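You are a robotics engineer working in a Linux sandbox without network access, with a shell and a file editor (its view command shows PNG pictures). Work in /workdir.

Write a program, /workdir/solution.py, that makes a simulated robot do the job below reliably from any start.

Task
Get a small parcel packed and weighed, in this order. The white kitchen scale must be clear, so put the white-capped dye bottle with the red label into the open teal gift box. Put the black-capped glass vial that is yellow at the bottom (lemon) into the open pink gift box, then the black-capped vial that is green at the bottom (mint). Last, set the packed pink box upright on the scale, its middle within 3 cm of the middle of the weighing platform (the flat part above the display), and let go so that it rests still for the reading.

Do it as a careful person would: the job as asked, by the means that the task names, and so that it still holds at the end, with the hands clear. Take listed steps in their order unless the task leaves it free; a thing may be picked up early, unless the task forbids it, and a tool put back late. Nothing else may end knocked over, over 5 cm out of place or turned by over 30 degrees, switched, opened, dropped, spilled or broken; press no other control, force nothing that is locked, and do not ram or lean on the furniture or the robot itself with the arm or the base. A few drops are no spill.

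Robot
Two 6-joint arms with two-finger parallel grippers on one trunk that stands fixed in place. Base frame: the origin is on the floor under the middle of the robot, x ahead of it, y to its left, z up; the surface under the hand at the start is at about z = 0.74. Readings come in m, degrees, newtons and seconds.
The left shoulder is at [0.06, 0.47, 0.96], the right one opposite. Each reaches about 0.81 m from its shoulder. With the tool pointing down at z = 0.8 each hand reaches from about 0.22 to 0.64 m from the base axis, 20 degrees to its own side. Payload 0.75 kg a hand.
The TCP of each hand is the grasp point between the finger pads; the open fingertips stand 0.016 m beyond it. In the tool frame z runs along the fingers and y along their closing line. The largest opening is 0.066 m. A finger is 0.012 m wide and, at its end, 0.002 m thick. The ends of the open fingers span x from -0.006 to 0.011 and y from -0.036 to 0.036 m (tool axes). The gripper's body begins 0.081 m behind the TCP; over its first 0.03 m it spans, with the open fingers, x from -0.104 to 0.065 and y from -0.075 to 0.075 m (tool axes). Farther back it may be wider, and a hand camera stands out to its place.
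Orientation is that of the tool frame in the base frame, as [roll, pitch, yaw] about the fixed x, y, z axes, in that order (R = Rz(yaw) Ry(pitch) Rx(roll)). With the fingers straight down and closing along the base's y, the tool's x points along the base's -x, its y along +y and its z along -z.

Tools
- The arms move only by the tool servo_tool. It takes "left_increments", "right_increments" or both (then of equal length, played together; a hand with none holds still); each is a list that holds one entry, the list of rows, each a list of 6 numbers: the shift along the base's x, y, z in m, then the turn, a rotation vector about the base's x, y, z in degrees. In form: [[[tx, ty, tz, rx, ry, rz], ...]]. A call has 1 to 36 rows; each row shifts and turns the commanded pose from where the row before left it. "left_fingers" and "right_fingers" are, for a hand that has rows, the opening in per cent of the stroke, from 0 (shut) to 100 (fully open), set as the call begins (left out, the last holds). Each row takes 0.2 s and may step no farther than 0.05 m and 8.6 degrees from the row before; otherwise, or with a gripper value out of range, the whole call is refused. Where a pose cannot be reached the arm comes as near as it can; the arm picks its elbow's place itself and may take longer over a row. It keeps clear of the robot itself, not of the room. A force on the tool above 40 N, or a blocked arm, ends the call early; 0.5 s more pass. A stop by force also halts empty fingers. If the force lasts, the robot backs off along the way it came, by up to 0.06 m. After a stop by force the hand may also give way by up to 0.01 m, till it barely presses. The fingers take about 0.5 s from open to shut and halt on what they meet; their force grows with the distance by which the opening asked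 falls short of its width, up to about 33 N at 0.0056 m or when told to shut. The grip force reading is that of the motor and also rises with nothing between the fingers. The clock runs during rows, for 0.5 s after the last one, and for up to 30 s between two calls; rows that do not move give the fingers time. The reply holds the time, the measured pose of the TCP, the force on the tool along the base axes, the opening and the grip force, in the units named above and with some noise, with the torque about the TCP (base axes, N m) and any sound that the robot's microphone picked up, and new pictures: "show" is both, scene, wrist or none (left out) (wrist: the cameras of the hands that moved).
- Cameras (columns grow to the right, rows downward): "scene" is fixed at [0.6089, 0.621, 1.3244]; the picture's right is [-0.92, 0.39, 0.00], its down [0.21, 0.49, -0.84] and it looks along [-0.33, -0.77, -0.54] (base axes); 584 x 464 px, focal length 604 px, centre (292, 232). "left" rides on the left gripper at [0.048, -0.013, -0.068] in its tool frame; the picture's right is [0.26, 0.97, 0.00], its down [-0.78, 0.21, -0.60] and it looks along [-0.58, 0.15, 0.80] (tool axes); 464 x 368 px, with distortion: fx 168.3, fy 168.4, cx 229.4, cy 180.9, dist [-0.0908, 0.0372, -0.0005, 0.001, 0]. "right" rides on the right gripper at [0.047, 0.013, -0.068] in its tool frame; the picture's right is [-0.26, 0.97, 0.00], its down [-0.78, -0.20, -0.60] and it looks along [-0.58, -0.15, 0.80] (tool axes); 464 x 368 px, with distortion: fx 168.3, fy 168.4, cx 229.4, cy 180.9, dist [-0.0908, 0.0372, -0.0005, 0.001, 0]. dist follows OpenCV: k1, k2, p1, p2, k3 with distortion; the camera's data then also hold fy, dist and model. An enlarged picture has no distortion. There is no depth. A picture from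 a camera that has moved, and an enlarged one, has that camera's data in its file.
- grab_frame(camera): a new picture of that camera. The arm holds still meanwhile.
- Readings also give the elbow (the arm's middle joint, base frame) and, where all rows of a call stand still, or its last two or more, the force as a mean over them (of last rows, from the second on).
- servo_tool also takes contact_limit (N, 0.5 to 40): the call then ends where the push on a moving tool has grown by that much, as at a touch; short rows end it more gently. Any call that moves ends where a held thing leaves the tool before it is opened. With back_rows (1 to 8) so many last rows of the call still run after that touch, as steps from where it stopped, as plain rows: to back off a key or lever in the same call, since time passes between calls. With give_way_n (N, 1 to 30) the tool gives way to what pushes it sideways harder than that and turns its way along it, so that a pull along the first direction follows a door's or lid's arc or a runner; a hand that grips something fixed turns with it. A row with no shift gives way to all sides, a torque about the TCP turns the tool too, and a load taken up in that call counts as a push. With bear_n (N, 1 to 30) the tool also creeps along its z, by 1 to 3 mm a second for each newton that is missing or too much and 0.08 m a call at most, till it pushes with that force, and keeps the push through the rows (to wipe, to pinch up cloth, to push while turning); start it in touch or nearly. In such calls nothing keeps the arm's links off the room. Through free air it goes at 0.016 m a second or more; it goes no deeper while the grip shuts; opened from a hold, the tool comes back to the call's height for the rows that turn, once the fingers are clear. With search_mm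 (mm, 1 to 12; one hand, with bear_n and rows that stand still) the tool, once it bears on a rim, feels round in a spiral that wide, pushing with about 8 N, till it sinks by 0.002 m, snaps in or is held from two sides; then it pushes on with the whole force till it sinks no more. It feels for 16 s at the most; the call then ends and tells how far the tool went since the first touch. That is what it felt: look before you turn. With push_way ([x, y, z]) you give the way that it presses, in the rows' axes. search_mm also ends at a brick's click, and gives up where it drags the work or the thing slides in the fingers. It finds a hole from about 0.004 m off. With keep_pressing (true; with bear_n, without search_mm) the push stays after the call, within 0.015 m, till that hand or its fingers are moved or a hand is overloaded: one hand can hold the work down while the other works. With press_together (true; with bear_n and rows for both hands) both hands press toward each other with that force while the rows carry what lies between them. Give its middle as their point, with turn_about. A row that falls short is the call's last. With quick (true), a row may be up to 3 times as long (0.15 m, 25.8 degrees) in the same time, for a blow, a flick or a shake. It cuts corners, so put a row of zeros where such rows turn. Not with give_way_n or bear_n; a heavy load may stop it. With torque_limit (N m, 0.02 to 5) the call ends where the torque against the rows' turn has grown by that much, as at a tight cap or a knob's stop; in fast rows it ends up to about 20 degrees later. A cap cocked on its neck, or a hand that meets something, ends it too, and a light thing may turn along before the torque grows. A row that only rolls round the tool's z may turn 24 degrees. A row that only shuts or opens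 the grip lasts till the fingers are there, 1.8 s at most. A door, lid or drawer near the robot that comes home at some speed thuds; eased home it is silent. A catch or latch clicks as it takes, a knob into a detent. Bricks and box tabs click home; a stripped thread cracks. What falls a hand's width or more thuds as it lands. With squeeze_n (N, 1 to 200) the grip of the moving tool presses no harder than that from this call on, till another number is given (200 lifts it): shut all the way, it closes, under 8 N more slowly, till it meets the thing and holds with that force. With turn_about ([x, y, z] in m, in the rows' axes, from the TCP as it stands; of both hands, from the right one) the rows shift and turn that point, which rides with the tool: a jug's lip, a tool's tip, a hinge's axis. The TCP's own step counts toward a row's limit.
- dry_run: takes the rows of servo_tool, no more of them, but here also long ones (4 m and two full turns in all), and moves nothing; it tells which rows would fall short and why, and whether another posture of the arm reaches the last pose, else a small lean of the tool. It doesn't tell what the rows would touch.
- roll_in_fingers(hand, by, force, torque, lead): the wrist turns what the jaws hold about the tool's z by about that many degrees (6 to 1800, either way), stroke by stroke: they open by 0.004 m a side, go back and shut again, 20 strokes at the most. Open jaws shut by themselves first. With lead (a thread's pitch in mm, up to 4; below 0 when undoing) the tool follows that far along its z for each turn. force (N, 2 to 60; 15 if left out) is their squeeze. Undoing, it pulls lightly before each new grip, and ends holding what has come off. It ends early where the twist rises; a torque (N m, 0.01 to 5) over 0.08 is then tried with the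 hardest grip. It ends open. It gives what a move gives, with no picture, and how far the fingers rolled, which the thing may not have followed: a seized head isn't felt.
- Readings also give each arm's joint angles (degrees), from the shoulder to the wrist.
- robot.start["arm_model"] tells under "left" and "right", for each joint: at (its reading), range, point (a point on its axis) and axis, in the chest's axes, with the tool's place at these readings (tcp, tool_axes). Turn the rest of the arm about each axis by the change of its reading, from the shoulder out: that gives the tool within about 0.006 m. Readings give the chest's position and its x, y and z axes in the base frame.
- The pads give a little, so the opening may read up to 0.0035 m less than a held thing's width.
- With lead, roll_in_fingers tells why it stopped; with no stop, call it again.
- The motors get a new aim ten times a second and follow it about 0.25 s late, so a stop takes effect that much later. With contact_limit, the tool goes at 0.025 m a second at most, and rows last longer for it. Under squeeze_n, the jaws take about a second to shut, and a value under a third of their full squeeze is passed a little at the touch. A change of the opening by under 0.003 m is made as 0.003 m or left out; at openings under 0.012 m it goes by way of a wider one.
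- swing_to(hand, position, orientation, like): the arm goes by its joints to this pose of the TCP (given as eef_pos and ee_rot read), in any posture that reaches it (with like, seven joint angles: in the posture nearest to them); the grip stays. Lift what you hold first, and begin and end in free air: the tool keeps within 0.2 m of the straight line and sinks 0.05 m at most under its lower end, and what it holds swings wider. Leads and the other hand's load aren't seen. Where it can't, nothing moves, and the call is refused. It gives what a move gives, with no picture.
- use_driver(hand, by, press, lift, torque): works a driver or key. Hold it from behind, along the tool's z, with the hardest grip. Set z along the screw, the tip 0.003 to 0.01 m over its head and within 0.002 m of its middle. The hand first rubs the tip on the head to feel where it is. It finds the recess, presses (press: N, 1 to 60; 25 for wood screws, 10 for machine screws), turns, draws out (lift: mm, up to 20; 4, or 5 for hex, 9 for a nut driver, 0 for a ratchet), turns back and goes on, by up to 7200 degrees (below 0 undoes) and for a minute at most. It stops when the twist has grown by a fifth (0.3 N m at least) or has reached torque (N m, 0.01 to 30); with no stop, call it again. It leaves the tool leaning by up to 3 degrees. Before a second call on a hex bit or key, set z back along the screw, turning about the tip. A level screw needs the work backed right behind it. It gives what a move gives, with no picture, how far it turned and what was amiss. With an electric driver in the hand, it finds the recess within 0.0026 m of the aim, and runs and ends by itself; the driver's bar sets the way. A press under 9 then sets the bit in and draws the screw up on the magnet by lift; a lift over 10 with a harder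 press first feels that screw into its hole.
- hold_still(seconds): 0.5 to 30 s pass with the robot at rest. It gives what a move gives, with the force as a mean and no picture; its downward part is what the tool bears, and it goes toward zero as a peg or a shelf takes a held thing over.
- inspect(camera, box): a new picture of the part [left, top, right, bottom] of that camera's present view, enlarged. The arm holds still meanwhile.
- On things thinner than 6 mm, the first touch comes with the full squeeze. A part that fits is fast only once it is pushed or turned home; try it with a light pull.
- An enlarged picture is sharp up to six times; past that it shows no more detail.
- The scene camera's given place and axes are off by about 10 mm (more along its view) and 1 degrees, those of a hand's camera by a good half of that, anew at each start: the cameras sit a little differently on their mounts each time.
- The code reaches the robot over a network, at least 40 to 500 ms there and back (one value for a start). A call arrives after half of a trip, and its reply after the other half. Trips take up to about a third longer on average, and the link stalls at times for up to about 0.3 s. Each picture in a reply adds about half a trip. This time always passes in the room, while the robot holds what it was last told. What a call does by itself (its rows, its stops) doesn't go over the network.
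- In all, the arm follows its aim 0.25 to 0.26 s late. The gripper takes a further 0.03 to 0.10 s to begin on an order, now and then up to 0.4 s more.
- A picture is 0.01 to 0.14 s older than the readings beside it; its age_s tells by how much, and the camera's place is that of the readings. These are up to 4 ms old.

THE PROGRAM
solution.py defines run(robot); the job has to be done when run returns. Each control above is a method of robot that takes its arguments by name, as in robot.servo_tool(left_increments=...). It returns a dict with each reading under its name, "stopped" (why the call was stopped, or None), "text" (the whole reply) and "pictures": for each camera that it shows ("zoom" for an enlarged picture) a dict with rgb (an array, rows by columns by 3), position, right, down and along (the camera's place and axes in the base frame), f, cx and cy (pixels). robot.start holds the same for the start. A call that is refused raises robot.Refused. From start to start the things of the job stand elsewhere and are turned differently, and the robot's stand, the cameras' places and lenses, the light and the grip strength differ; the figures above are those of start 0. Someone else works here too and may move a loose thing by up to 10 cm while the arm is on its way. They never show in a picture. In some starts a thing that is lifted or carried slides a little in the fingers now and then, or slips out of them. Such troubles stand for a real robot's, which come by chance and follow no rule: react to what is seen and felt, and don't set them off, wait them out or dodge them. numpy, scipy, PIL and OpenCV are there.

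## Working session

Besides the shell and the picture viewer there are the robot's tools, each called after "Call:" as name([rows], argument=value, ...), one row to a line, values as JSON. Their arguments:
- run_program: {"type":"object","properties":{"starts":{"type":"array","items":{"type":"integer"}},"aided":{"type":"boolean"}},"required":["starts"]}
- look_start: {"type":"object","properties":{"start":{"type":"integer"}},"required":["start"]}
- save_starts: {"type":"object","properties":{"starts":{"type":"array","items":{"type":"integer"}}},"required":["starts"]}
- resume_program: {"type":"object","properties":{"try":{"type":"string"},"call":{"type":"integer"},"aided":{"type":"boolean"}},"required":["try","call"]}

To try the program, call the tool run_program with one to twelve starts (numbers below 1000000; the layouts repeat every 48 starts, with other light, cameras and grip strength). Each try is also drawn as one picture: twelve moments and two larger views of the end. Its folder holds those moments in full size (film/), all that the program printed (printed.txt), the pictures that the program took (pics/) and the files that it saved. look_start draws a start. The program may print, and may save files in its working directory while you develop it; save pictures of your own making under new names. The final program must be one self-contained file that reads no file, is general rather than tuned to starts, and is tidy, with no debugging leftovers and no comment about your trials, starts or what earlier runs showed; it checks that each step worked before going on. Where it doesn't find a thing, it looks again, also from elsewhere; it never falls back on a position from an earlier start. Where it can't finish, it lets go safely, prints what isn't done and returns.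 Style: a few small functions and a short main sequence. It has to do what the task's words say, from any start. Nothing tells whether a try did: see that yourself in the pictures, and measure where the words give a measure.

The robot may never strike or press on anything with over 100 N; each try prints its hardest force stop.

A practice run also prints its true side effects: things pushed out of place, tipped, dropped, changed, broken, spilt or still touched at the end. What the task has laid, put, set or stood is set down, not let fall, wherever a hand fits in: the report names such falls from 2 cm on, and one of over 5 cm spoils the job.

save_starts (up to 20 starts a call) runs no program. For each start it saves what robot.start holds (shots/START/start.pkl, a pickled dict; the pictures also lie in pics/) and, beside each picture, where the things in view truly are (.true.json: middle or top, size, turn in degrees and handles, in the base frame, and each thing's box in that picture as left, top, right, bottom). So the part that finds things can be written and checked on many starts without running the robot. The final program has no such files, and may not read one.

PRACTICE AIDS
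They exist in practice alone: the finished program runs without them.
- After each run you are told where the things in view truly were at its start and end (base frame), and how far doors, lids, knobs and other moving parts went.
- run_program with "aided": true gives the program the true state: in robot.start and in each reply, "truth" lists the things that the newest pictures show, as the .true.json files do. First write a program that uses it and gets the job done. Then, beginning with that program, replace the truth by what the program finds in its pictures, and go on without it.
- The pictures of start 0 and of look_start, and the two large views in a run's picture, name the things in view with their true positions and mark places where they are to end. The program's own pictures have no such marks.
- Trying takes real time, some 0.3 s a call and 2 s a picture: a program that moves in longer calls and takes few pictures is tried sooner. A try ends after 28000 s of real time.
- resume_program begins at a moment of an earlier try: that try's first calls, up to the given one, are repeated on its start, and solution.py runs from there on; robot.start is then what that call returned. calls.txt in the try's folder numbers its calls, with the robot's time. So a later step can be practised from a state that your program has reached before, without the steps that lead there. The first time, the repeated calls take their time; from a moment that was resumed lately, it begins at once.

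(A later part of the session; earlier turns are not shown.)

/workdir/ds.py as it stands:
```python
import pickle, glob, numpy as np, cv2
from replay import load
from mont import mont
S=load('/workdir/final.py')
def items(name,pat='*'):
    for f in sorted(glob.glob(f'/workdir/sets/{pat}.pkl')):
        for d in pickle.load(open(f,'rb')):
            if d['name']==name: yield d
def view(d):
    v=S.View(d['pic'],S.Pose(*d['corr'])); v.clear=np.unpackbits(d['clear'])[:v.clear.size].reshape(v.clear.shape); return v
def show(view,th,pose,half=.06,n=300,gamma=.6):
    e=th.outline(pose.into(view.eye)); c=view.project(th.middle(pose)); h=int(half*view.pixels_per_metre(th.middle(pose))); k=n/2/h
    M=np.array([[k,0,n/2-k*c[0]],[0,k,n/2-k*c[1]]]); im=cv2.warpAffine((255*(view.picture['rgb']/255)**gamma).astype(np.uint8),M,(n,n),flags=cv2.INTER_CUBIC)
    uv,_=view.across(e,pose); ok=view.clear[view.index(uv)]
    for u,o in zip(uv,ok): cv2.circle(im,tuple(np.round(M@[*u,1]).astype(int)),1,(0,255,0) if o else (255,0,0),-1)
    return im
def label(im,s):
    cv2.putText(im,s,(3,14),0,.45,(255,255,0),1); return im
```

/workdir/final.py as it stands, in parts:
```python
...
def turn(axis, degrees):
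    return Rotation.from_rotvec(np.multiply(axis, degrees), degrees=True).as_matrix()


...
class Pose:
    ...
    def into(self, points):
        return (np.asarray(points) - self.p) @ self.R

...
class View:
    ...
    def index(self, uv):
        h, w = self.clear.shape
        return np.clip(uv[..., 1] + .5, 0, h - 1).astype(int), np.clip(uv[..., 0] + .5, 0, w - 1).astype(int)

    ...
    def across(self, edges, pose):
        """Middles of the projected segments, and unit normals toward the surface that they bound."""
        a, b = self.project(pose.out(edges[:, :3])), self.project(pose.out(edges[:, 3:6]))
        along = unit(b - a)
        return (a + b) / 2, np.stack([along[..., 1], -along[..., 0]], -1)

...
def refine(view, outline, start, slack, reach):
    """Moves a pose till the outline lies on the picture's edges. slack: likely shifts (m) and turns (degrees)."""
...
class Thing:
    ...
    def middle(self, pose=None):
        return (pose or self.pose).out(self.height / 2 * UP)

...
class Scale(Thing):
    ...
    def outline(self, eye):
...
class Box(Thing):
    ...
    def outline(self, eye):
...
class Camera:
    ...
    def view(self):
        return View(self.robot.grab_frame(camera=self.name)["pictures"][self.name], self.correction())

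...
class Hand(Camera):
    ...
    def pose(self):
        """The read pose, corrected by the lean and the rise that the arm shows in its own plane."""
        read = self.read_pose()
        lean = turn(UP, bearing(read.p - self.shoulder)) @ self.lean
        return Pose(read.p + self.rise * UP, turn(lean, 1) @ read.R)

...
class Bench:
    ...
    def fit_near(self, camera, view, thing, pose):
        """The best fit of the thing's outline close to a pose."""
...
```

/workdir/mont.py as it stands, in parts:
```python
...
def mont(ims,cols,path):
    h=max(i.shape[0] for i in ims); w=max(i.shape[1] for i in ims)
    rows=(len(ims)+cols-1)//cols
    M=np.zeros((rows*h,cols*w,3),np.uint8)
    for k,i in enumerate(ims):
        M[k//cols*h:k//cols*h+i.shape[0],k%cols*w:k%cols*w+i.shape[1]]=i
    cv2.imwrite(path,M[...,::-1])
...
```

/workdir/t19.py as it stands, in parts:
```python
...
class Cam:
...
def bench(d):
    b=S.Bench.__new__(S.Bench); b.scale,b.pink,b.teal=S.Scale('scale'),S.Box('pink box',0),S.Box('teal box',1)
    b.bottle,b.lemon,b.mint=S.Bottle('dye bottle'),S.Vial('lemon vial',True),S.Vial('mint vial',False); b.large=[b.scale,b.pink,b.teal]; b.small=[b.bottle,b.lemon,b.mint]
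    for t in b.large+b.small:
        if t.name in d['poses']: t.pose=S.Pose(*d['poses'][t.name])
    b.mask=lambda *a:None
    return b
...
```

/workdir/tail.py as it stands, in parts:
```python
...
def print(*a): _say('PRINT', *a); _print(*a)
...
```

```bash
cd /workdir && cat > t21.py <<'E'
from t19 import *
rows=[]; ims=[]
for name in('pink box','teal box','scale'):
  for d in items(name):
    if not d['known'] or d['cam']=='scene': continue
    b=bench(d); th={t.name:t for t in b.large}[name]; v=view(d); st=S.Pose(*d['start'])
    if np.linalg.norm(th.middle(st)-d['truth']['centre'])>.06: continue
    f=b.fit_near(Cam(d),v,th,st)
    g=S.refine(v,th.outline,st,th.slack*d['doubt'],1.5*th.margin).pose; g=S.refine(v,th.outline,g,th.slack*d['doubt']/2,.5*th.margin)
    e=lambda p:((th.middle(p)-d['truth']['centre'])*1000).round(0)
    bad=np.linalg.norm(f.pose.p-g.pose.p)>.004 or np.linalg.norm(e(f.pose))>12 or f.match<.65
    rows.append((name,f.match,np.linalg.norm(e(f.pose)),np.linalg.norm(e(g.pose))))
    if bad:
        print(d['run'][9:],d['call'],name,d['cam'],f"z{d['tool'][0][2]:.2f} st",e(st),f'search {f.match:.2f} {f.seen:.2f}',e(f.pose),(f.spread[:3]*1000).round(0),f'direct {g.match:.2f} {g.seen:.2f}',e(g.pose))
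for n in('pink box','teal box','scale'):
    r=np.array([x[1:] for x in rows if x[0]==n]); print(n,len(r),np.percentile(r,[0,10,50,90,100],0).round(2).T)
E
python3 t21.py
```

```text
0 10 pink box right z0.97 st [12. 10. 13.] search 0.95 0.82 [-1. 12.  5.] [1. 1. 1.] direct 0.94 0.82 [-1. 12.  5.]
1 10 pink box right z0.98 st [-2.  2. -9.] search 1.00 0.93 [  0. -18.  -3.] [2. 2. 1.] direct 1.00 0.93 [  0. -18.  -3.]
1 13 pink box left z0.98 st [  0. -18.  -3.] search 0.86 0.31 [-10. -17.  -0.] [3. 6. 6.] direct 0.57 0.30 [ -4. -21.  -1.]
1 13 pink box left z0.98 st [-10. -17.  -0.] search 0.69 0.31 [ -6. -10.   0.] [3. 3. 3.] direct 0.84 0.31 [ -9. -14.  -1.]
1 153 pink box right z0.95 st [ -8. -14.  -3.] search 0.88 0.89 [  7. -10.   2.] [0. 1. 1.] direct 0.76 0.89 [  7. -10.   2.]
1 196 pink box right z0.99 st [ 3. -9.  1.] search 0.91 0.65 [ 9. -8.  0.] [1. 1. 1.] direct 0.91 0.65 [ 8. -8.  0.]
1 242 pink box left z0.93 st [ -7. -13.  -3.] search 0.90 0.78 [-1. -5.  7.] [1. 1. 1.] direct 0.73 0.80 [ -6. -10.   1.]
1 294 pink box left z0.91 st [ 1. -7.  8.] search 0.79 0.46 [  3. -12.   4.] [1. 2. 1.] direct 0.82 0.46 [ 3. -7.  7.]
1 296 pink box left z0.87 st [  3. -12.   4.] search 0.52 0.50 [  1. -21.   6.] [1. 2. 1.] direct 0.74 0.46 [ 2. -5.  6.]
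18 13 pink box left z0.97 st [-4. -4. -2.] search 0.70 0.11 [11. -3.  0.] [2. 7. 7.] direct 0.88 0.11 [ 7.  0. -0.]
18 13 pink box left z0.97 st [-4. -4. -2.] search 0.85 0.11 [10.  2.  0.] [1. 3. 3.] direct 0.12 0.14 [-3.  0. -2.]
18 288 pink box right z0.94 st [ 4. -1.  1.] search 0.58 1.00 [  8. -10.  -1.] [1. 1. 1.] direct 0.58 1.00 [  8. -11.  -2.]
18 294 pink box right z0.86 st [ 2. -7. -2.] search 0.61 0.63 [ 6. -8. -3.] [2. 1. 1.] direct 0.59 0.63 [ 6. -8. -3.]
19 52 pink box right z0.93 st [-6. -1. -3.] search 0.59 0.46 [ 1.  3. -2.] [1. 2. 1.] direct 0.61 0.49 [ 2.  6. -3.]
19 68 pink box right z0.95 st [3. 5. 1.] search 0.36 0.50 [ 9. 30. -3.] [2. 6. 1.] direct 0.55 0.39 [-0.  1. -3.]
19 81 pink box right z0.93 st [3. 5. 1.] search 0.33 0.04 [16. 11.  1.] [4. 6. 3.] direct 0.00 0.00 [3. 5. 1.]
19 86 pink box right z0.95 st [-3. -6. -1.] search 0.58 0.42 [ 1.  6. -3.] [1. 2. 2.] direct 0.55 0.41 [2. 3. 1.]
19 101 pink box right z0.95 st [3. 6. 1.] search 0.39 0.50 [10. 30. -3.] [2. 6. 1.] direct 0.43 0.41 [ 2.  7. -3.]
19 112 pink box right z0.93 st [3. 6. 1.] search 0.09 0.14 [30. 31.  0.] [4. 6. 3.] direct 0.00 0.00 [3. 6. 1.]
19 132 pink box right z0.95 st [4. 5. 2.] search 0.64 0.45 [ 1.  2. -1.] [1. 2. 1.] direct 0.64 0.45 [ 1.  3. -2.]
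19 144 pink box right z0.95 st [ 1.  2. -1.] search 0.62 0.78 [ 3.  2. -1.] [1. 1. 1.] direct 0.70 0.76 [ 2.  2. -1.]
19 219 pink box left z0.90 st [-1. -3. -0.] search 0.56 0.50 [ 29. -10.   0.] [3. 2. 1.] direct 0.80 0.54 [-0. -1. -0.]
19 221 pink box left z0.94 st [ 29. -10.   0.] search 0.92 0.57 [-1.  0. -0.] [1. 1. 1.] direct 0.49 0.47 [28. -9.  0.]
19 227 pink box left z0.90 st [-1. -1. -0.] search 0.53 0.45 [ 28. -10.  -0.] [4. 2. 1.] direct 0.80 0.55 [-0. -1. -0.]
19 229 pink box left z0.94 st [ 28. -10.  -0.] search 0.92 0.57 [-1.  0.  0.] [1. 1. 1.] direct 0.50 0.47 [25. -8.  0.]
19 235 pink box left z0.90 st [-1. -1.  0.] search 0.51 0.51 [ 30. -10.  -0.] [3. 2. 1.] direct 0.80 0.39 [-1. -1. -0.]
19 237 pink box left z0.94 st [ 30. -10.  -0.] search 0.92 0.57 [-1.  0. -0.] [1. 1. 1.] direct 0.49 0.45 [ 29. -10.   0.]
19 243 pink box left z0.90 st [-1. -1. -0.] search 0.54 0.46 [ 29. -10.   0.] [3. 2. 1.] direct 0.79 0.55 [ 0. -1. -1.]
19 245 pink box left z0.94 st [ 29. -10.   0.] search 0.92 0.57 [-1.  1.  0.] [1. 1. 1.] direct 0.50 0.47 [25. -8.  0.]
19 251 pink box left z0.90 st [-1. -1. -0.] search 0.52 0.46 [ 29. -10.   0.] [3. 2. 1.] direct 0.78 0.55 [-1. -1. -0.]
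19 253 pink box left z0.94 st [ 29. -10.   0.] search 0.93 0.57 [-0.  0. -0.] [1. 1. 1.] direct 0.49 0.47 [26. -8.  0.]
19 260 pink box left z0.89 st [-1. -2. -0.] search 0.51 0.41 [24. -8.  0.] [4. 2. 1.] direct 0.74 0.50 [-0. -1. -0.]
19 262 pink box left z0.94 st [24. -8.  0.] search 0.92 0.57 [-1.  0.  0.] [1. 1. 1.] direct 0.52 0.45 [25. -8.  0.]
19 268 pink box left z0.90 st [-1. -1. -0.] search 0.51 0.47 [ 30. -10.  -0.] [4. 2. 1.] direct 0.78 0.55 [-0. -1. -0.]
19 270 pink box left z0.94 st [ 30. -10.  -0.] search 0.93 0.57 [-1.  0. -0.] [1. 1. 1.] direct 0.49 0.46 [25. -8.  0.]
19 277 pink box left z0.90 st [-1. -1.  0.] search 0.52 0.42 [24. -8. -0.] [4. 2. 1.] direct 0.77 0.54 [-1. -0. -1.]
19 279 pink box left z0.93 st [24. -8. -0.] search 0.90 0.57 [-1.  0. -0.] [1. 1. 1.] direct 0.58 0.45 [23. -8. -0.]
19 285 pink box left z0.90 st [-1. -1.  0.] search 0.52 0.45 [25. -9. -1.] [4. 2. 1.] direct 0.80 0.54 [-0. -1. -1.]
3 10 pink box right z0.97 st [-12. -14.  17.] search 0.79 0.79 [8. 1. 3.] [1. 1. 2.] direct 0.50 0.71 [-11. -12.  35.]
36 13 pink box left z0.98 st [-4. -2.  2.] search 0.86 0.70 [ 1.  5. -7.] [1. 2. 2.] direct 0.78 0.68 [-1.  4.  2.]
36 160 pink box left z0.98 st [-1. -1.  0.] search 0.75 0.46 [-10.  -2.   2.] [2. 3. 2.] direct 0.69 0.45 [-6.  3.  5.]
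36 170 pink box right z0.94 st [-10.  -2.   2.] search 0.73 0.41 [5. 2. 1.] [2. 2. 2.] direct 0.44 0.34 [-9.  2.  2.]
36 190 pink box right z0.94 st [-2. -0. -0.] search 0.63 0.54 [-2. -6. -1.] [1. 6. 1.] direct 0.66 0.52 [-2. -0. -1.]
5 204 pink box right z0.94 st [ 0. -8.  5.] search 0.78 0.40 [-4.  2.  1.] [1. 1. 3.] direct 0.79 0.40 [-4.  1.  6.]
5 280 pink box left z0.95 st [-3. -3. -0.] search 0.50 0.54 [9. 5. 5.] [1. 2. 1.] direct 0.80 0.51 [-0. -2. -2.]
7 19 pink box right z0.98 st [16. -5. -3.] search 1.00 0.62 [  8. -14.  -5.] [2. 2. 2.] direct 1.00 0.62 [  8. -15.  -4.]
7 22 pink box left z0.97 st [  8. -14.  -5.] search 0.82 0.30 [-9.  9. -5.] [4. 5. 6.] direct 0.74 0.29 [-10.   4. -10.]
7 22 pink box left z0.98 st [-9.  9. -5.] search 0.75 0.30 [-13.  14.  -1.] [2. 3. 3.] direct 0.80 0.30 [-14.   7.  -5.]
0 13 teal box left z0.97 st [24. 20.  2.] search 0.68 0.74 [-1.  2. -5.] [4. 2. 3.] direct 0.50 0.59 [ 6. 35. -4.]
0 16 teal box left z0.94 st [2. 2. 1.] search 0.65 0.61 [0. 5. 2.] [3. 3. 2.] direct 0.62 0.62 [2. 3. 1.]
0 54 teal box left z0.86 st [3. 3. 0.] search 0.62 0.37 [3. 2. 0.] [2. 1. 1.] direct 0.62 0.37 [3. 2. 0.]
1 13 teal box left z0.98 st [10. 15.  9.] search 0.65 0.63 [  6. -14.  -8.] [3. 2. 2.] direct 0.50 0.60 [  5. -12.  -4.]
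1 13 teal box left z0.98 st [  6. -14.  -8.] search 0.66 0.63 [  6. -11.  -3.] [2. 1. 2.] direct 0.67 0.63 [  7. -11.  -4.]
1 58 teal box left z0.94 st [ 4. -0. 14.] search 0.79 0.62 [ 9. -7. -4.] [2. 1. 1.] direct 0.17 0.61 [-3.  1. 16.]
1 68 teal box left z0.90 st [ 9. -7. -4.] search 0.66 0.48 [ 5. -7.  1.] [2. 2. 2.] direct 0.69 0.49 [12. -3. -3.]
1 83 teal box left z0.94 st [ 1. -5.  3.] search 0.71 0.55 [-24.   3.   2.] [6. 2. 1.] direct 0.83 0.71 [ 1. -4.  3.]
1 95 teal box left z0.95 st [-24.   3.   2.] search 0.77 0.89 [ 1. -5.  3.] [1. 1. 1.] direct 0.50 0.79 [-24.   2.   3.]
18 13 teal box left z0.97 st [11. -3. 10.] search 0.68 0.52 [-16.  16.  -4.] [7. 2. 5.] direct 0.16 0.48 [ 4. 12. 10.]
18 13 teal box left z0.97 st [-16.  16.  -4.] search 0.71 0.52 [-11.  16.   0.] [3. 1. 2.] direct 0.74 0.52 [-6. 15. -4.]
18 16 teal box left z0.94 st [-11.  16.   0.] search 0.57 0.46 [-5. 14.  0.] [3. 2. 3.] direct 0.58 0.46 [-5. 15.  1.]
18 26 teal box left z0.90 st [-5. 14.  0.] search 0.43 0.44 [-17.  19.   1.] [3. 2. 2.] direct 0.44 0.47 [-4. 15. -0.]
18 38 teal box left z0.95 st [-5. 14.  0.] search 0.80 0.71 [ 2. -1.  1.] [1. 1. 1.] direct 0.48 0.74 [-5.  8.  1.]
18 40 teal box left z0.94 st [ 2. -1.  1.] search 0.90 0.64 [-1.  2.  2.] [1. 1. 1.] direct 0.99 0.62 [ 1. -1.  2.]
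18 291 teal box right z0.90 st [ 8. -4. -1.] search 0.52 0.53 [ -3. -23.   2.] [4. 3. 2.] direct 0.56 0.46 [14. -8. -2.]
18 294 teal box right z0.86 st [ 16. -10.  -3.] search 0.49 0.51 [  1. -20.   1.] [5. 3. 1.] direct 0.56 0.51 [ 17. -10.  -2.]
19 52 teal box right z0.93 st [ 1. -2.  0.] search 0.59 0.88 [10. -4. -2.] [2. 3. 2.] direct 0.60 0.88 [10. -3. -3.]
19 56 teal box right z0.87 st [10. -4. -2.] search 0.57 0.65 [ 7. -2. -2.] [2. 3. 2.] direct 0.61 0.67 [ 9. -0. -3.]
19 59 teal box right z0.82 st [ 7. -2. -2.] search 0.58 0.67 [ 7.  1. -3.] [2. 3. 1.] direct 0.59 0.70 [ 9.  3. -4.]
19 68 teal box right z0.95 st [ 7.  1. -3.] search 0.75 0.54 [ 6. -8. -3.] [2. 2. 2.] direct 0.79 0.55 [ 9. -5. -5.]
19 86 teal box right z0.95 st [ 6. -8. -3.] search 0.63 0.89 [11. -2. -4.] [1. 3. 2.] direct 0.64 0.90 [12. -0. -5.]
19 90 teal box right z0.87 st [11. -2. -4.] search 0.54 0.54 [ 4. -2. -0.] [3. 3. 2.] direct 0.54 0.52 [ 8.  1. -3.]
19 93 teal box right z0.82 st [ 4. -2. -0.] search 0.52 0.53 [ 6.  1. -2.] [3. 3. 1.] direct 0.55 0.53 [ 6.  1. -2.]
19 117 teal box right z0.95 st [ 7. -7. -4.] search 0.64 0.41 [10. -1.  0.] [3. 3. 2.] direct 0.66 0.40 [12.  0. -1.]
19 121 teal box right z0.87 st [10. -1.  0.] search 0.62 0.52 [ 3. -4.  1.] [3. 3. 2.] direct 0.61 0.53 [ 7. -0. -1.]
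19 124 teal box right z0.83 st [ 3. -4.  1.] search 0.52 0.53 [ 7.  1. -2.] [3. 3. 1.] direct 0.54 0.53 [ 5. -0. -1.]
3 13 teal box left z0.97 st [-17.  -6.  11.] search 0.70 0.61 [-8. -1. -0.] [4. 2. 2.] direct 0.69 0.61 [-11.  -1.   2.]
3 13 teal box left z0.97 st [-2. -2. -4.] search 0.68 0.61 [-4. -3.  2.] [3. 1. 2.] direct 0.78 0.60 [ 2. -2. -1.]
36 13 teal box left z0.98 st [ -3. -17.   1.] search 0.70 0.72 [ 1. -5. -0.] [4. 3. 2.] direct 0.61 0.76 [ -2. -15.   1.]
36 16 teal box left z0.94 st [ 1. -5. -0.] search 0.64 0.48 [  0. -15.   1.] [3. 3. 2.] direct 0.67 0.47 [ -5. -10.   4.]
36 21 teal box left z0.91 st [  0. -15.   1.] search 0.64 0.55 [ 7. -3. -0.] [4. 3. 1.] direct 0.61 0.55 [ 3. -5.  1.]
5 13 teal box left z0.98 st [-9. 11.  4.] search 0.89 0.47 [15. -8.  8.] [4. 1. 3.] direct 0.87 0.47 [15. -8.  8.]
5 13 teal box left z0.98 st [15. -8.  8.] search 0.88 0.47 [ 9. -9. -1.] [3. 1. 2.] direct 0.86 0.47 [ 7. -9.  2.]
5 54 teal box left z0.90 st [  2. -10.   1.] search 0.84 0.43 [ -5. -10.   3.] [5. 1. 2.] direct 0.83 0.45 [  2. -10.  -0.]
5 57 teal box left z0.86 st [ -5. -10.   3.] search 0.74 0.48 [ 17. -12.  -3.] [5. 1. 2.] direct 0.70 0.43 [ -3. -11.   3.]
5 98 teal box left z0.90 st [ 6. -7. -1.] search 0.65 0.34 [ 4. -1.  1.] [3. 3. 2.] direct 0.71 0.36 [ 9. -6. -3.]
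5 126 teal box left z0.90 st [ 3. -9.  1.] search 0.89 0.42 [-4. -9.  3.] [4. 1. 2.] direct 0.86 0.43 [ 2. -9.  0.]
5 128 teal box left z0.86 st [-4. -9.  3.] search 0.70 0.46 [  9. -10.  -1.] [5. 1. 2.] direct 0.71 0.43 [ -2. -10.   2.]
5 266 teal box left z0.89 st [-0. -4.  2.] search 0.53 0.35 [18. -8.  0.] [3. 2. 3.] direct 0.68 0.35 [ 2. -2.  3.]
0 10 scale right z0.97 st [9. 2. 6.] search 0.90 0.28 [ 1. 18.  6.] [1. 6. 6.] direct 0.40 0.33 [ 8. 14.  9.]
0 108 scale right z0.96 st [ 1.  0. -1.] search 1.00 0.37 [9. 7. 5.] [1. 2. 2.] direct 1.00 0.37 [9. 7. 6.]
0 116 scale right z0.94 st [9. 7. 5.] search 0.98 0.43 [7. 8. 7.] [1. 2. 2.] direct 0.98 0.43 [7. 7. 8.]
0 154 scale left z0.91 st [7. 8. 7.] search 0.82 0.42 [ 3. -0. -1.] [1. 2. 3.] direct 0.81 0.42 [3. 3. 4.]
1 10 scale right z0.98 st [ 5.  6. -5.] search 0.90 0.67 [ -9. -20. -19.] [1. 4. 4.] direct 0.09 0.59 [ 4.  7. -5.]
1 13 scale left z0.98 st [ -9. -20. -19.] search 0.97 0.72 [ -6. -11.   2.] [0. 0. 1.] direct 0.97 0.72 [ -6. -11.   2.]
1 100 scale right z0.94 st [-1. -3.  2.] search 1.00 0.39 [  1. -13.  -1.] [1. 2. 2.] direct 1.00 0.39 [  0. -13.  -1.]
1 113 scale right z0.95 st [  1. -13.  -1.] search 0.96 0.50 [-15.   2.   1.] [1. 4. 2.] direct 0.97 0.50 [-13.  -4.   4.]
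1 318 scale left z0.95 st [-10.  -2.   2.] search 0.88 0.17 [ 5. -4.  2.] [6. 1. 2.] direct 0.92 0.16 [-10.  -3.   2.]
19 52 scale right z0.93 st [ 2.  0. -3.] search 0.75 0.43 [ 9. -7. -1.] [1. 4. 2.] direct 0.87 0.43 [ 8.  1. -3.]
19 130 scale right z0.96 st [ 8.  6. -3.] search 0.86 0.37 [10.  6.  3.] [2. 2. 2.] direct 0.86 0.37 [12.  8.  1.]
19 180 scale right z0.96 st [ 7.  2. -3.] search 1.00 0.28 [12. -2. -1.] [1. 2. 3.] direct 1.00 0.28 [12. -1. -3.]
36 10 scale right z0.98 st [ -1. -22.   7.] search 0.92 0.34 [-3. -1.  2.] [1. 5. 5.] direct 0.71 0.36 [ -2. -16.  13.]
36 23 scale left z0.87 st [-5. -4.  3.] search 0.52 0.41 [25.  3.  2.] [3. 1. 1.] direct 0.77 0.37 [1. 4. 2.]
36 223 scale left z0.90 st [25.  3.  2.] search 0.87 0.46 [-0. -1. -1.] [1. 2. 2.] direct 0.20 0.45 [31.  1.  2.]
5 13 scale left z0.98 st [-13.  15.   4.] search 0.98 0.71 [ 7. -6.  2.] [1. 0. 1.] direct 0.61 0.64 [ 2. -1. 12.]
5 280 scale left z0.95 st [-9.  4.  1.] search 0.97 0.18 [  0. -11.  -0.] [1. 6. 3.] direct 1.00 0.18 [-0.  4.  1.]
7 19 scale right z0.98 st [21. -7. -1.] search 0.94 0.41 [ -6. -26. -11.] [1. 6. 6.] direct 0.15 0.49 [ 17. -14.  -2.]
7 22 scale left z0.97 st [ -6. -26. -11.] search 1.00 0.43 [ 9. 11. -1.] [1. 1. 2.] direct 0.32 0.45 [  9. -27.  -9.]
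pink box 144 [[ 0.09  0.56  0.87  1.    1.  ]
 [ 0.    1.41  6.04 19.35 43.14]
 [ 1.    1.41  5.92 14.41 38.6 ]]
teal box 109 [[ 0.43  0.61  0.75  0.91  1.  ]
 [ 1.    2.89  9.7  14.9  25.51]
 [ 0.    3.   10.2  13.94 35.74]]
scale 97 [[ 0.52  0.89  0.99  1.    1.  ]
 [ 1.    2.36  6.16 12.3  29.02]
 [ 0.    2.45  6.56 12.7  31.08]]
```

```bash
cd /workdir && cat > t22.py <<'E'
from t19 import *
ims=[]
for name,run,call in[('teal box',18,16),('teal box',18,26),('teal box',19,93),('teal box',18,291),('pink box',19,219),('pink box',19,68),('pink box',18,288),('teal box',1,83)]:
  for d in items(name,f'010_start{run}'):
    if d['call']==call and d['known']:
        b=bench(d); th={t.name:t for t in b.large}[name]; v=view(d); f=b.fit_near(Cam(d),v,th,S.Pose(*d['start']))
        im=(255*(v.picture['rgb']/255)**.6).astype(np.uint8)
        t=d['truth']; P=S.Pose(np.r_[t['centre'][:2],.74],S.turn(S.UP,t['yaw']))
        for pose,col in((f.pose,(0,255,0)),(P,(255,255,0))):
            uv,_=v.across(th.outline(pose.into(v.eye)),pose)
            for u,o in zip(uv,v.clear[v.index(uv)]): cv2.circle(im,tuple(np.round(u).astype(int)),1,col if o else (0,0,255),-1)
        ims.append(label(im,f'{run} {call} {f.match:.2f}')); break
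mont(ims,3,'v/w.png')
E
python3 t22.py
```

```text
(no output)
```

View /workdir/v/w.png

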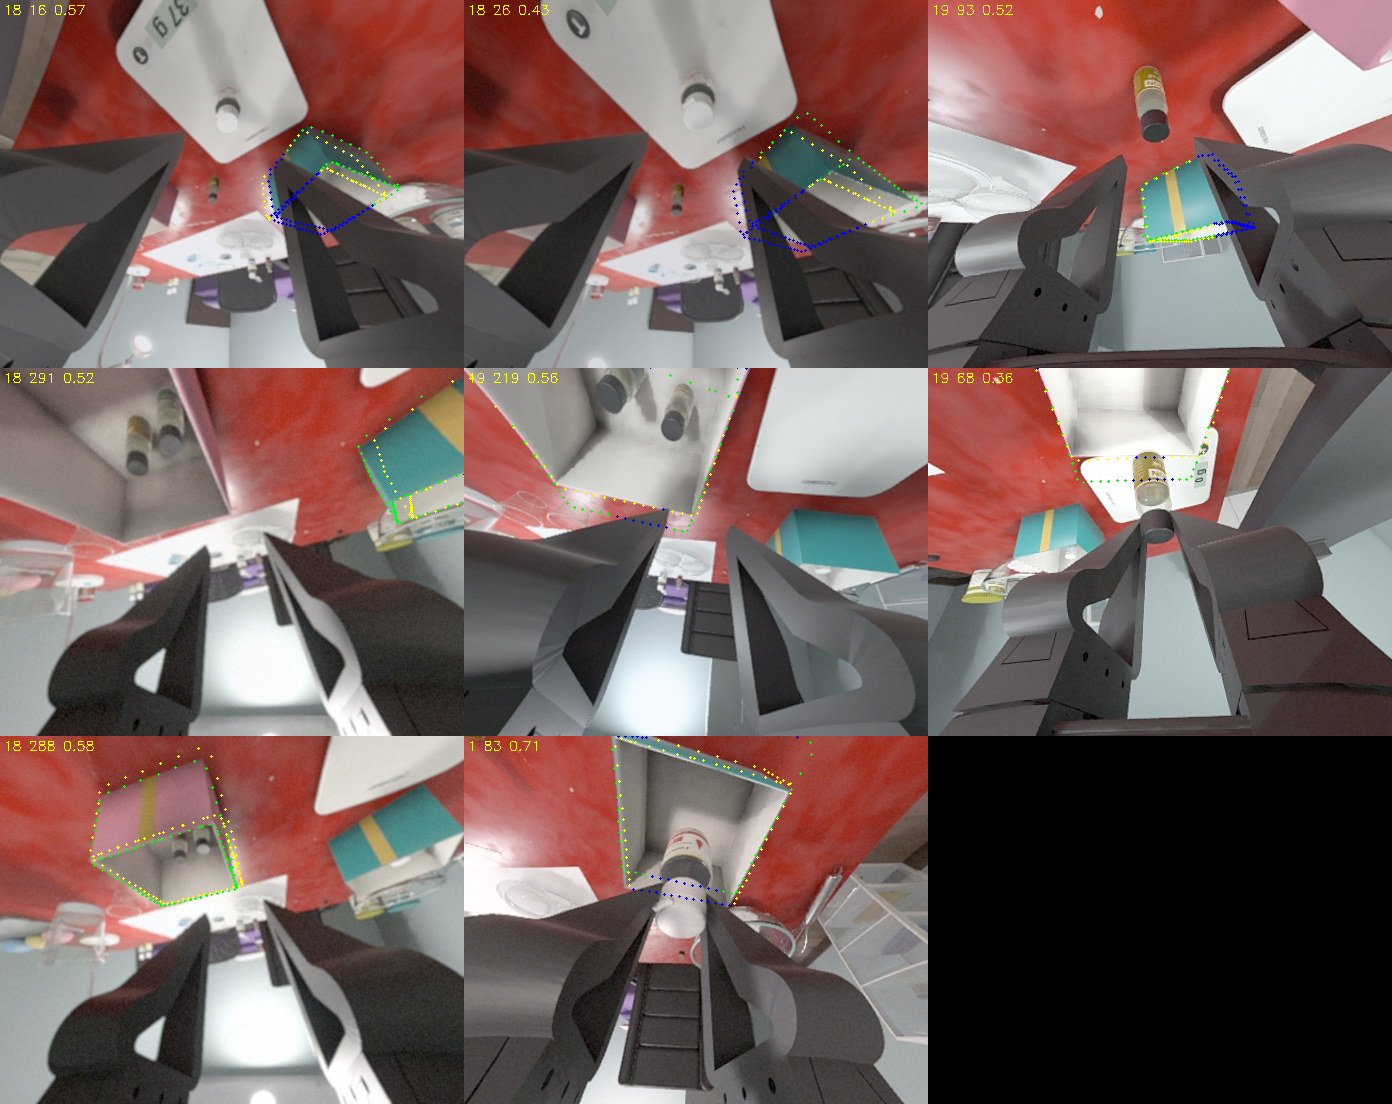

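```bash
cd /workdir && grep -v " fit \| search " runs/010_start0/dev.txt | awk '/PLAN lemon/{f=1} f' | cut -c1-150 | head -150
```

```text
[46] PLAN lemon vial left head-36 tilt28 1.8s
[47]   mv l [-113.1  -97.   -10.9] 25d  -> [412.9  57.3 939.1] F [ 14. -18.  -1.] gap 0.04 t71 
[48]   mv l [0. 0. 0.] 0d 66.66666666666666 -> [411.6  56.3 939.4] F [ 12. -17.  -0.] gap 0.044 t72 
[49] SPOT left pink box m0.98 s0.51 [ 0.342 -0.101  0.738] [ 2. -1. -2.]
[49] SPOT left teal box m0.89 s0.78 [0.583 0.147 0.74 ] [3. 3. 0.]
[50] SPOT left lemon vial m0.91 s1.00 [0.483 0.021 0.737] [ 3.  0. -1.]
[50] PLAN lemon vial left head-36 tilt28 1.2s
[51]   mv l [ 70.7 -35.3  -0.4] 0d  -> [477.3  24.6 953.5] F [-16.  18.  -4.] gap 0.044 t76 
[52]   mv l [  5.   -3.6 -90.3] 2d  -> [484.5  19.1 871.7] F [ 4. -4.  7.] gap 0.044 t78 
[53]   mv l [ -2.2   1.9 -10.5] 0d  -> [483.2  21.1 861.7] F [ 3. -4.  6.] gap 0.044 t79 
[54] SPOT left teal box m0.62 s0.37 [0.583 0.147 0.74 ] [3. 2. 0.]
[54] SPOT left lemon vial m0.95 s1.00 [0.482 0.019 0.737] [ 2. -0. -2.]
[55]   mv l [ -1.8  -0.3 -33.8] 0d  -> [481.8  22.8 827.2] F [ 4. -5.  6.] gap 0.044 t81 
[56] SPOT left lemon vial m0.94 s1.00 [0.483 0.02  0.737] [ 3. -0. -1.]
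[57]   mv l [  0.4  -2.1 -29.2] 0d  -> [480.6  22.  795.2] F [-4.  7.  6.] gap 0.044 t83 
[58]   mv l [0. 0. 0.] 0d 0.0 -> [480.8  21.7 794.7] F [-7. 10.  6.] gap 0.0196 t85 
[58] GRIP lemon vial 0.0196 [ 0.8 -0.1  7.7]
[58] PLACE lemon vial 0.84 [ 0.335 -0.096  0.801] head-106 fall 0
[59]   mv l [  0.    0.  172.3] 0d  -> [481.9  20.2 934.1] F [-0.  1. -9.] gap 0.0185 t88 
[60]   mv l [-127.1  -45.9    4.9] 70d  -> [357.4 -24.5 967.5] F [-16.  20.  -5.] gap 0.0185 t91 
[61]   mv l [ -2.6  -1.2 -28.5] 2d  -> [355.7 -26.5 944.7] F [ 4. -4.  6.] gap 0.0185 t92 
[62] SPOT left pink box m0.97 s0.79 [ 0.343 -0.099  0.74 ] [3. 0. 1.]
[62] PLACE lemon vial 0.78 [ 0.336 -0.093  0.803] head-96 fall 0
[63]   mv l [-19.8 -66.9  -5.7] 11d  -> [332.4 -89.6 931.4] F [-14.  22.  -2.] gap 0.0185 t94 
[64] SPOT left pink box m0.96 s0.42 [ 0.342 -0.098  0.74 ] [2. 1. 1.]
[64] PLACE lemon vial 0.75 [ 0.335 -0.093  0.803] head-96 fall 0
[65]   mv l [   2.5   -3.5 -114.6] 2d  -> [337.1 -97.1 823.4] F [ 4. -4.  5.] gap 0.0185 t97 
[66]   mv l [-2.2  4.  -8.6] 1d  -> [334.1 -93.6 813.9] F [-1.  2.  4.] gap 0.0185 t98 
[67]   mv l [ 0.  0. -3.] 0d  -> [333.8 -92.5 809.3] F [-3.  6.  4.] gap 0.0185 t99 
[68]   mv l [ 0.  0. -3.] 0d  -> [333.8 -92.5 807.6] F [0. 1. 5.] gap 0.0185 t100 
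[69]   mv l [ 0.  0. -3.] 0d  -> [334.2 -92.8 804.2] F [0. 0. 5.] gap 0.0185 t102 
[70]   mv l [ 0.  0. -3.] 0d  -> [334.4 -93.2 803.2] F [ 4. -4.  4.] gap 0.0185 t103 
[71]   mv l [ 0.  0. -3.] 0d  -> [334.1 -92.9 799.8] F [-1.  2.  6.] gap 0.0185 t104 
[72]   mv l [ 0.  0. -3.] 0d  -> [334.1 -93.9 799.6] F [ 1. -0.  7.] gap 0.0185 t105 
[72] TOUCH lemon vial [-0.8 -0.8 -2.2]
[73] TRUTH moved lemon vial [0.333, -0.094, 0.772] -> [0.332, -0.097, 0.772] [0.744, 0.799] 0
[73]   mv l [0. 0. 0.] 0d 55.3030303030303 -> [334.2 -94.1 799.5] F [ 2. -3. -1.] gap 0.0366 t106 
[74]   mv l [  0.    0.  167.5] 3d  -> [331.7 -93.9 929.8] F [-1.  1. -9.] gap 0.0366 t109 
[75]   mv l [10.1 71.8  9.2] 0d  -> [343.3 -26.4 951.4] F [ 15. -20.   2.] gap 0.0366 t110 
[76] SPOT left pink box m0.98 s0.91 [ 0.342 -0.097  0.741] [3. 1. 1.]
[89] SPOT left lemon vial None
[90] SPOT scene pink box m0.97 s1.00 [ 0.342 -0.093  0.744] [3. 5. 5.]
[91] SPOT scene lemon vial m0.91 s0.30 [ 0.333 -0.093  0.746] [2. 4. 4.]
[91] PLAN mint vial right head60 tilt12 1.2s
[92]   mv l [-143.3  426.4   47.6] 99d  -> [ 202.3  398.3 1023.1] F [10. -5.  5.] gap 0.0366 t131 
[93]   mv r [191.7 107.5 -63.8] 60d  -> [ 390.1 -289.2  940.2] F [-11.  -4.  -1.] gap 0.0659 t134 
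[94]   mv r [0. 0. 0.] 0d 66.66666666666666 -> [ 391.2 -288.7  940.1] F [-13.  -5.  -1.] gap 0.044 t135 
[97] SPOT right mint vial m0.96 s1.00 [ 0.429 -0.223  0.738] [ 9.  7. -1.]
[97] PLAN mint vial right head48 tilt12 1.4s
[98]   mv r [38.  66.4  2.6] 12d  -> [ 429.8 -225.8  941.7] F [-12.  -9.  -2.] gap 0.044 t140 
[99]   mv r [ -0.6   3.5 -74.1] 0d  -> [ 435.5 -219.4  874.8] F [2. 1. 6.] gap 0.044 t142 
[100]   mv r [-6.3 -2.9 -9.2] 1d  -> [ 429.5 -221.6  864.2] F [4. 2. 6.] gap 0.044 t143 
[101] SPOT right mint vial m0.96 s1.00 [ 0.424 -0.225  0.737] [ 4.  5. -1.]
[102]   mv r [ -5.3  -3.2 -32.1] 0d  -> [ 421.7 -224.7  832.3] F [2. 3. 7.] gap 0.044 t145 
[103] SPOT right mint vial m0.96 s1.00 [ 0.424 -0.226  0.735] [ 4.  4. -3.]
[104]   mv r [  3.   -0.3 -32.6] 1d  -> [ 423.8 -225.   798.8] F [-3. -1.  5.] gap 0.044 t147 
[105]   mv r [0. 0. 0.] 0d 0.0 -> [ 424.2 -225.3  797.7] F [3. 2. 8.] gap 0.0196 t148 
[105] GRIP mint vial 0.0196 [ 2.4 -0.2  8.1]
[105] PLACE mint vial 0.20 [ 0.351 -0.061  0.809] head68 fall 0
[106]   mv r [  0.   0. 173.] 0d  -> [ 423.3 -226.5  949.5] F [ -0.  -1. -10.] gap 0.0192 t151 
[107]   mv r [-82.4 139.2  -6.8] 20d  -> [342.5 -89.3 958.4] F [-10. -14.  -4.] gap 0.0166 t153 
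[108] SPOT right scale m1.00 s0.37 [0.349 0.157 0.745] [9. 7. 5.]
[108] SPOT right pink box m1.00 s0.54 [ 0.341 -0.088  0.741] [2. 9. 1.]
[114] SPOT right lemon vial None
[114] PLACE mint vial 0.17 [ 0.351 -0.057  0.805] head68 fall 0
[115]   mv r [  8.1  32.1 -15.7] 2d  -> [350.  -57.9 942.8] F [-11. -15.  -5.] gap 0.0166 t160 
[116] SPOT right scale m0.98 s0.43 [0.347 0.158 0.747] [7. 8. 7.]
[116] SPOT right pink box m1.00 s0.46 [ 0.34  -0.089  0.74 ] [1. 9. 0.]
[118] SPOT right lemon vial None
[118] PLACE mint vial 0.16 [ 0.35  -0.058  0.804] head68 fall 0
[119]   mv r [  -0.2    0.3 -120.9] 0d  -> [350.3 -54.5 825.7] F [-2. -1.  4.] gap 0.0166 t166 
[120]   mv r [-0.5 -3.1 -5.8] 0d  -> [349.6 -56.  820.5] F [2. 4. 6.] gap 0.0166 t167 
[121]   mv r [ 0.  0. -3.] 0d  -> [349.3 -56.4 817.2] F [2. 4. 6.] gap 0.0166 t168 
[122]   mv r [ 0.  0. -3.] 0d  -> [349.  -56.8 814. ] F [2. 4. 6.] gap 0.0166 t169 
[123]   mv r [ 0.  0. -3.] 0d  -> [349.  -57.  811.3] F [2. 4. 5.] gap 0.0166 t170 
[124]   mv r [ 0.  0. -3.] 0d  -> [349.  -57.1 808.1] F [1. 2. 6.] gap 0.0166 t171 
[125]   mv r [ 0.  0. -3.] 0d  -> [349.4 -56.9 806.4] F [1. 1. 8.] gap 0.0166 t172 
[126]   mv r [ 0.  0. -3.] 0d  -> [350.1 -55.7 806.2] F [ 1.  2. 10.] gap 0.0166 t173 
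[126] TOUCH mint vial [ 0.3  1.9 -0.7]
[127] TRUTH moved mint vial [0.35, -0.063, 0.772] -> [0.35, -0.061, 0.772] [0.744, 0.799] 0
[127]   mv r [0. 0. 0.] 0d 52.42424242424242 -> [349.1 -56.8 801.5] F [2. 3. 5.] gap 0.0344 t175 
[128]   mv r [  0.    0.  169.2] 0d  -> [347.5 -58.5 946.2] F [-1. -2. -9.] gap 0.0344 t177 
[129]   mv r [ -8.5 -26.   -3.5] 3d  -> [341.3 -81.8 950.5] F [11. 16.  2.] gap 0.0344 t178 
[130] SPOT right pink box m1.00 s0.62 [ 0.341 -0.088  0.741] [2. 9. 1.]
[136] SPOT right mint vial m0.56 s1.00 [ 0.354 -0.05   0.74 ] [ 3. 11. -3.]
[136] PLAN pink box left head-108 tilt20 0.1s
[137]   mv r [-141.3 -318.2   52.2] 69d  -> [ 201.8 -396.2 1018.9] F [8. 5. 5.] gap 0.0344 t187 
[138]   mv l [  43.7 -215.5  -42.1] 57d  -> [243.6 189.7 977.4] F [-8. 13. -5.] gap 0.0366 t190 
[139]   mv l [  46.  -222.4  -38.4] 55d  -> [290.  -30.7 938.4] F [-11.  20.  -5.] gap 0.0366 t192 
[140]   mv l [0. 0. 0.] 0d 51.515151515151516 -> [289.4 -31.7 938.4] F [-8. 16. -1.] gap 0.0337 t193 
[141] SPOT left pink box m0.97 s0.86 [ 0.341 -0.097  0.742] [1. 2. 3.]
[141] PLAN pink box left head-106 tilt20 0.1s
[142]   mv l [-13.2 -46.6   0.6] 2d  -> [275.6 -78.5 937.3] F [-12.  25.  -5.] gap 0.0337 t195 
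[143]   mv l [  0.6   0.2 -38.4] 0d  -> [277.1 -80.5 905. ] F [ 3. -5.  6.] gap 0.0337 t196 
[144]   mv l [-0.9  2.2 -8.1] 1d  -> [275.4 -77.6 894.5] F [ 4. -8.  6.] gap 0.0337 t198 
[145] SPOT left pink box m0.71 s0.56 [ 0.341 -0.094  0.741] [3. 4. 2.]
[146]   mv l [  3.8   1.3 -29.1] 0d  -> [278.7 -76.6 867.6] F [ 2. -5.  6.] gap 0.0337 t199 
[147]   mv l [ 0.5  0.3 -4.2] 0d  -> [279.4 -75.7 862.8] F [0. 3. 4.] gap 0.0337 t200 
[148] SPOT left pink box m0.81 s0.60 [ 0.341 -0.096  0.741] [2. 1. 1.]
[149]   mv l [ -1.9  -4.  -28.8] 0d  -> [279.2 -80.6 834.1] F [ 3. -4.  6.] gap 0.0337 t202 
[150]   mv l [0. 0. 0.] 0d 0.0 -> [279.  -80.6 832.6] F [ 5. -8.  8.] gap 0.0019 t204 
[150] GRIP pink box 0.0019 [ 3.6 -1.7  8.5]
[150] PLACE pink box 0.08 [0.3   0.151 0.86 ] head-86 fall 0
[150] CARRY 0.895
[151]   mv l [ 0.   0.  88.9] 0d  -> [276.6 -77.1 885.4] F [ -2.   2. -11.] gap 0.0022 t206 
[152] TRUTH moved teal box [0.58, 0.144, 0.788] -> [0.363, 0.145, 0.855] [0.799, 0.911] 5
[152]   mv l [ 23.  228.2   8.1] 20d  -> [301.9 146.3 919.4] F [ 12. -13.  -2.] gap 0.0022 t209 
[153] TRUTH moved teal box [0.363, 0.145, 0.855] -> [0.58, 0.144, 0.788] [0.74, 0.837] 0
[153] TRUTH moved teal box [0.58, 0.144, 0.788] -> [0.363, 0.148, 0.846] [0.79, 0.902] 5
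[153]   mv l [ -2.3   4.8 -25.9] 1d  -> [301.  150.5 909.1] F [ 2. -2.  6.] gap 0.0022 t210 
[154] TRUTH moved teal box [0.363, 0.148, 0.846] -> [0.58, 0.144, 0.788] [0.74, 0.837] 0
[154] TRUTH moved teal box [0.58, 0.144, 0.788] -> [0.363, 0.148, 0.845] [0.789, 0.901] 5
[154] SPOT left scale m0.82 s0.42 [0.343 0.15  0.739] [ 3. -0. -1.]
[154] PLACE pink box 0.07 [0.295 0.144 0.851] head-86 fall 0
[155] TRUTH moved teal box [0.363, 0.148, 0.845] -> [0.58, 0.144, 0.788] [0.74, 0.837] 0
[155] TRUTH moved teal box [0.58, 0.144, 0.788] -> [0.359, 0.145, 0.806] [0.758, 0.855] 0
[155]   mv l [ -5.9  -6.3 -43.8] 2d  -> [295.4 143.4 866.8] F [ 1.  0. 11.] gap 0.0022 t212 
[156] TRUTH moved teal box [0.359, 0.145, 0.806] -> [0.58, 0.144, 0.788] [0.74, 0.837] 0
[156] TRUTH moved teal box [0.58, 0.144, 0.788] -> [0.359, 0.145, 0.806] [0.758, 0.855] 0
[156]   mv l [ 0.  0. -3.] 0d  -> [295.7 143.  866.7] F [ 0.  1. 16.] gap 0.0019 t213 
[157] TRUTH moved teal box [0.359, 0.145, 0.806] -> [0.58, 0.144, 0.788] [0.74, 0.837] 0
[157] TRUTH moved teal box [0.58, 0.144, 0.788] -> [0.36, 0.144, 0.806] [0.758, 0.855] 0
[157]   mv l [ 0.  0. -3.] 0d  -> [296.3 141.9 866.5] F [ 1.  0. 20.] gap 0.0019 t214 
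[158] TRUTH moved teal box [0.36, 0.144, 0.806] -> [0.58, 0.144, 0.788] [0.74, 0.837] 0
[158] TRUTH moved teal box [0.58, 0.144, 0.788] -> [0.36, 0.143, 0.806] [0.758, 0.855] 0
[158]   mv l [ 0.  0. -3.] 0d  -> [296.6 141.1 866.6] F [ 0.  2. 22.] gap 0.0019 t215 
[159] TRUTH moved teal box [0.36, 0.143, 0.806] -> [0.58, 0.144, 0.788] [0.74, 0.837] 0
[159] TRUTH moved teal box [0.58, 0.144, 0.788] -> [0.361, 0.142, 0.806] [0.758, 0.855] 0
[159]   mv l [ 0.  0. -3.] 0d  -> [297.3 140.2 866.4] F [-1.  2. 24.] gap 0.0019 t216 
[159] TOUCH pink box [ 2.2 -4.  16.1]
[160] TRUTH moved teal box [0.361, 0.142, 0.806] -> [0.58, 0.144, 0.788] [0.74, 0.837] 0
[160] TRUTH moved teal box [0.58, 0.144, 0.788] -> [0.361, 0.142, 0.806] [0.758, 0.855] 0
[160]   mv l [0. 0. 0.] 0d 30.151515151515145 -> [297.3 139.8 866.6] F [0. 0. 0.] gap 0.02 t218 
[161] TRUTH moved teal box [0.361, 0.142, 0.806] -> [0.58, 0.144, 0.788] [0.74, 0.837] 0
[161] TRUTH moved teal box [0.58, 0.144, 0.788] -> [0.361, 0.142, 0.806] [0.758, 0.855] 0
[161]   mv l [  0.    0.  100.4] 0d  -> [291.3 147.5 934.4] F [ -1.   0. -10.] gap 0.02 t221 
[162] TRUTH moved teal box [0.361, 0.142, 0.806] -> [0.58, 0.144, 0.788] [0.74, 0.837] 0
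[162] TRUTH moved teal box [0.58, 0.144, 0.788] -> [0.361, 0.142, 0.806] [0.758, 0.855] 0
[162]   mv l [ 1.2 28.6  4.6] 2d  -> [294.6 172.2 945.3] F [ 11. -11.   1.] gap 0.02 t222 
[163] TRUTH moved teal box [0.361, 0.142, 0.806] -> [0.58, 0.144, 0.788] [0.74, 0.837] 0
[163] TRUTH moved teal box [0.58, 0.144, 0.788] -> [0.361, 0.142, 0.806] [0.758, 0.855] 0
[163] SPOT left scale m0.90 s0.53 [0.343 0.151 0.741] [3. 1. 1.]
[163] SPOT left pink box m0.76 s0.75 [0.365 0.142 0.759] [ 29. 236. -26.]
[163] PRINT The parcel is packed and stands on the scale.
[164] TRUTH moved teal box [0.361, 0.142, 0.806] -> [0.58, 0.144, 0.788] [0.74, 0.837] 0
[164] TRUTH moved teal box [0.58, 0.144, 0.788] -> [0.361, 0.142, 0.806] [0.758, 0.855] 0
[164]   mv l [-94.6 227.8  53.7] 88d  -> [ 200.6  397.4 1009.9] F [11. -6.  5.] gap 0.02 t226 
[164] WALL {'servo_tool': 255.54659605026245, 'grab_frame': 41.904547929763794, 'inspect': 70.25967764854431} 32.055275257
```

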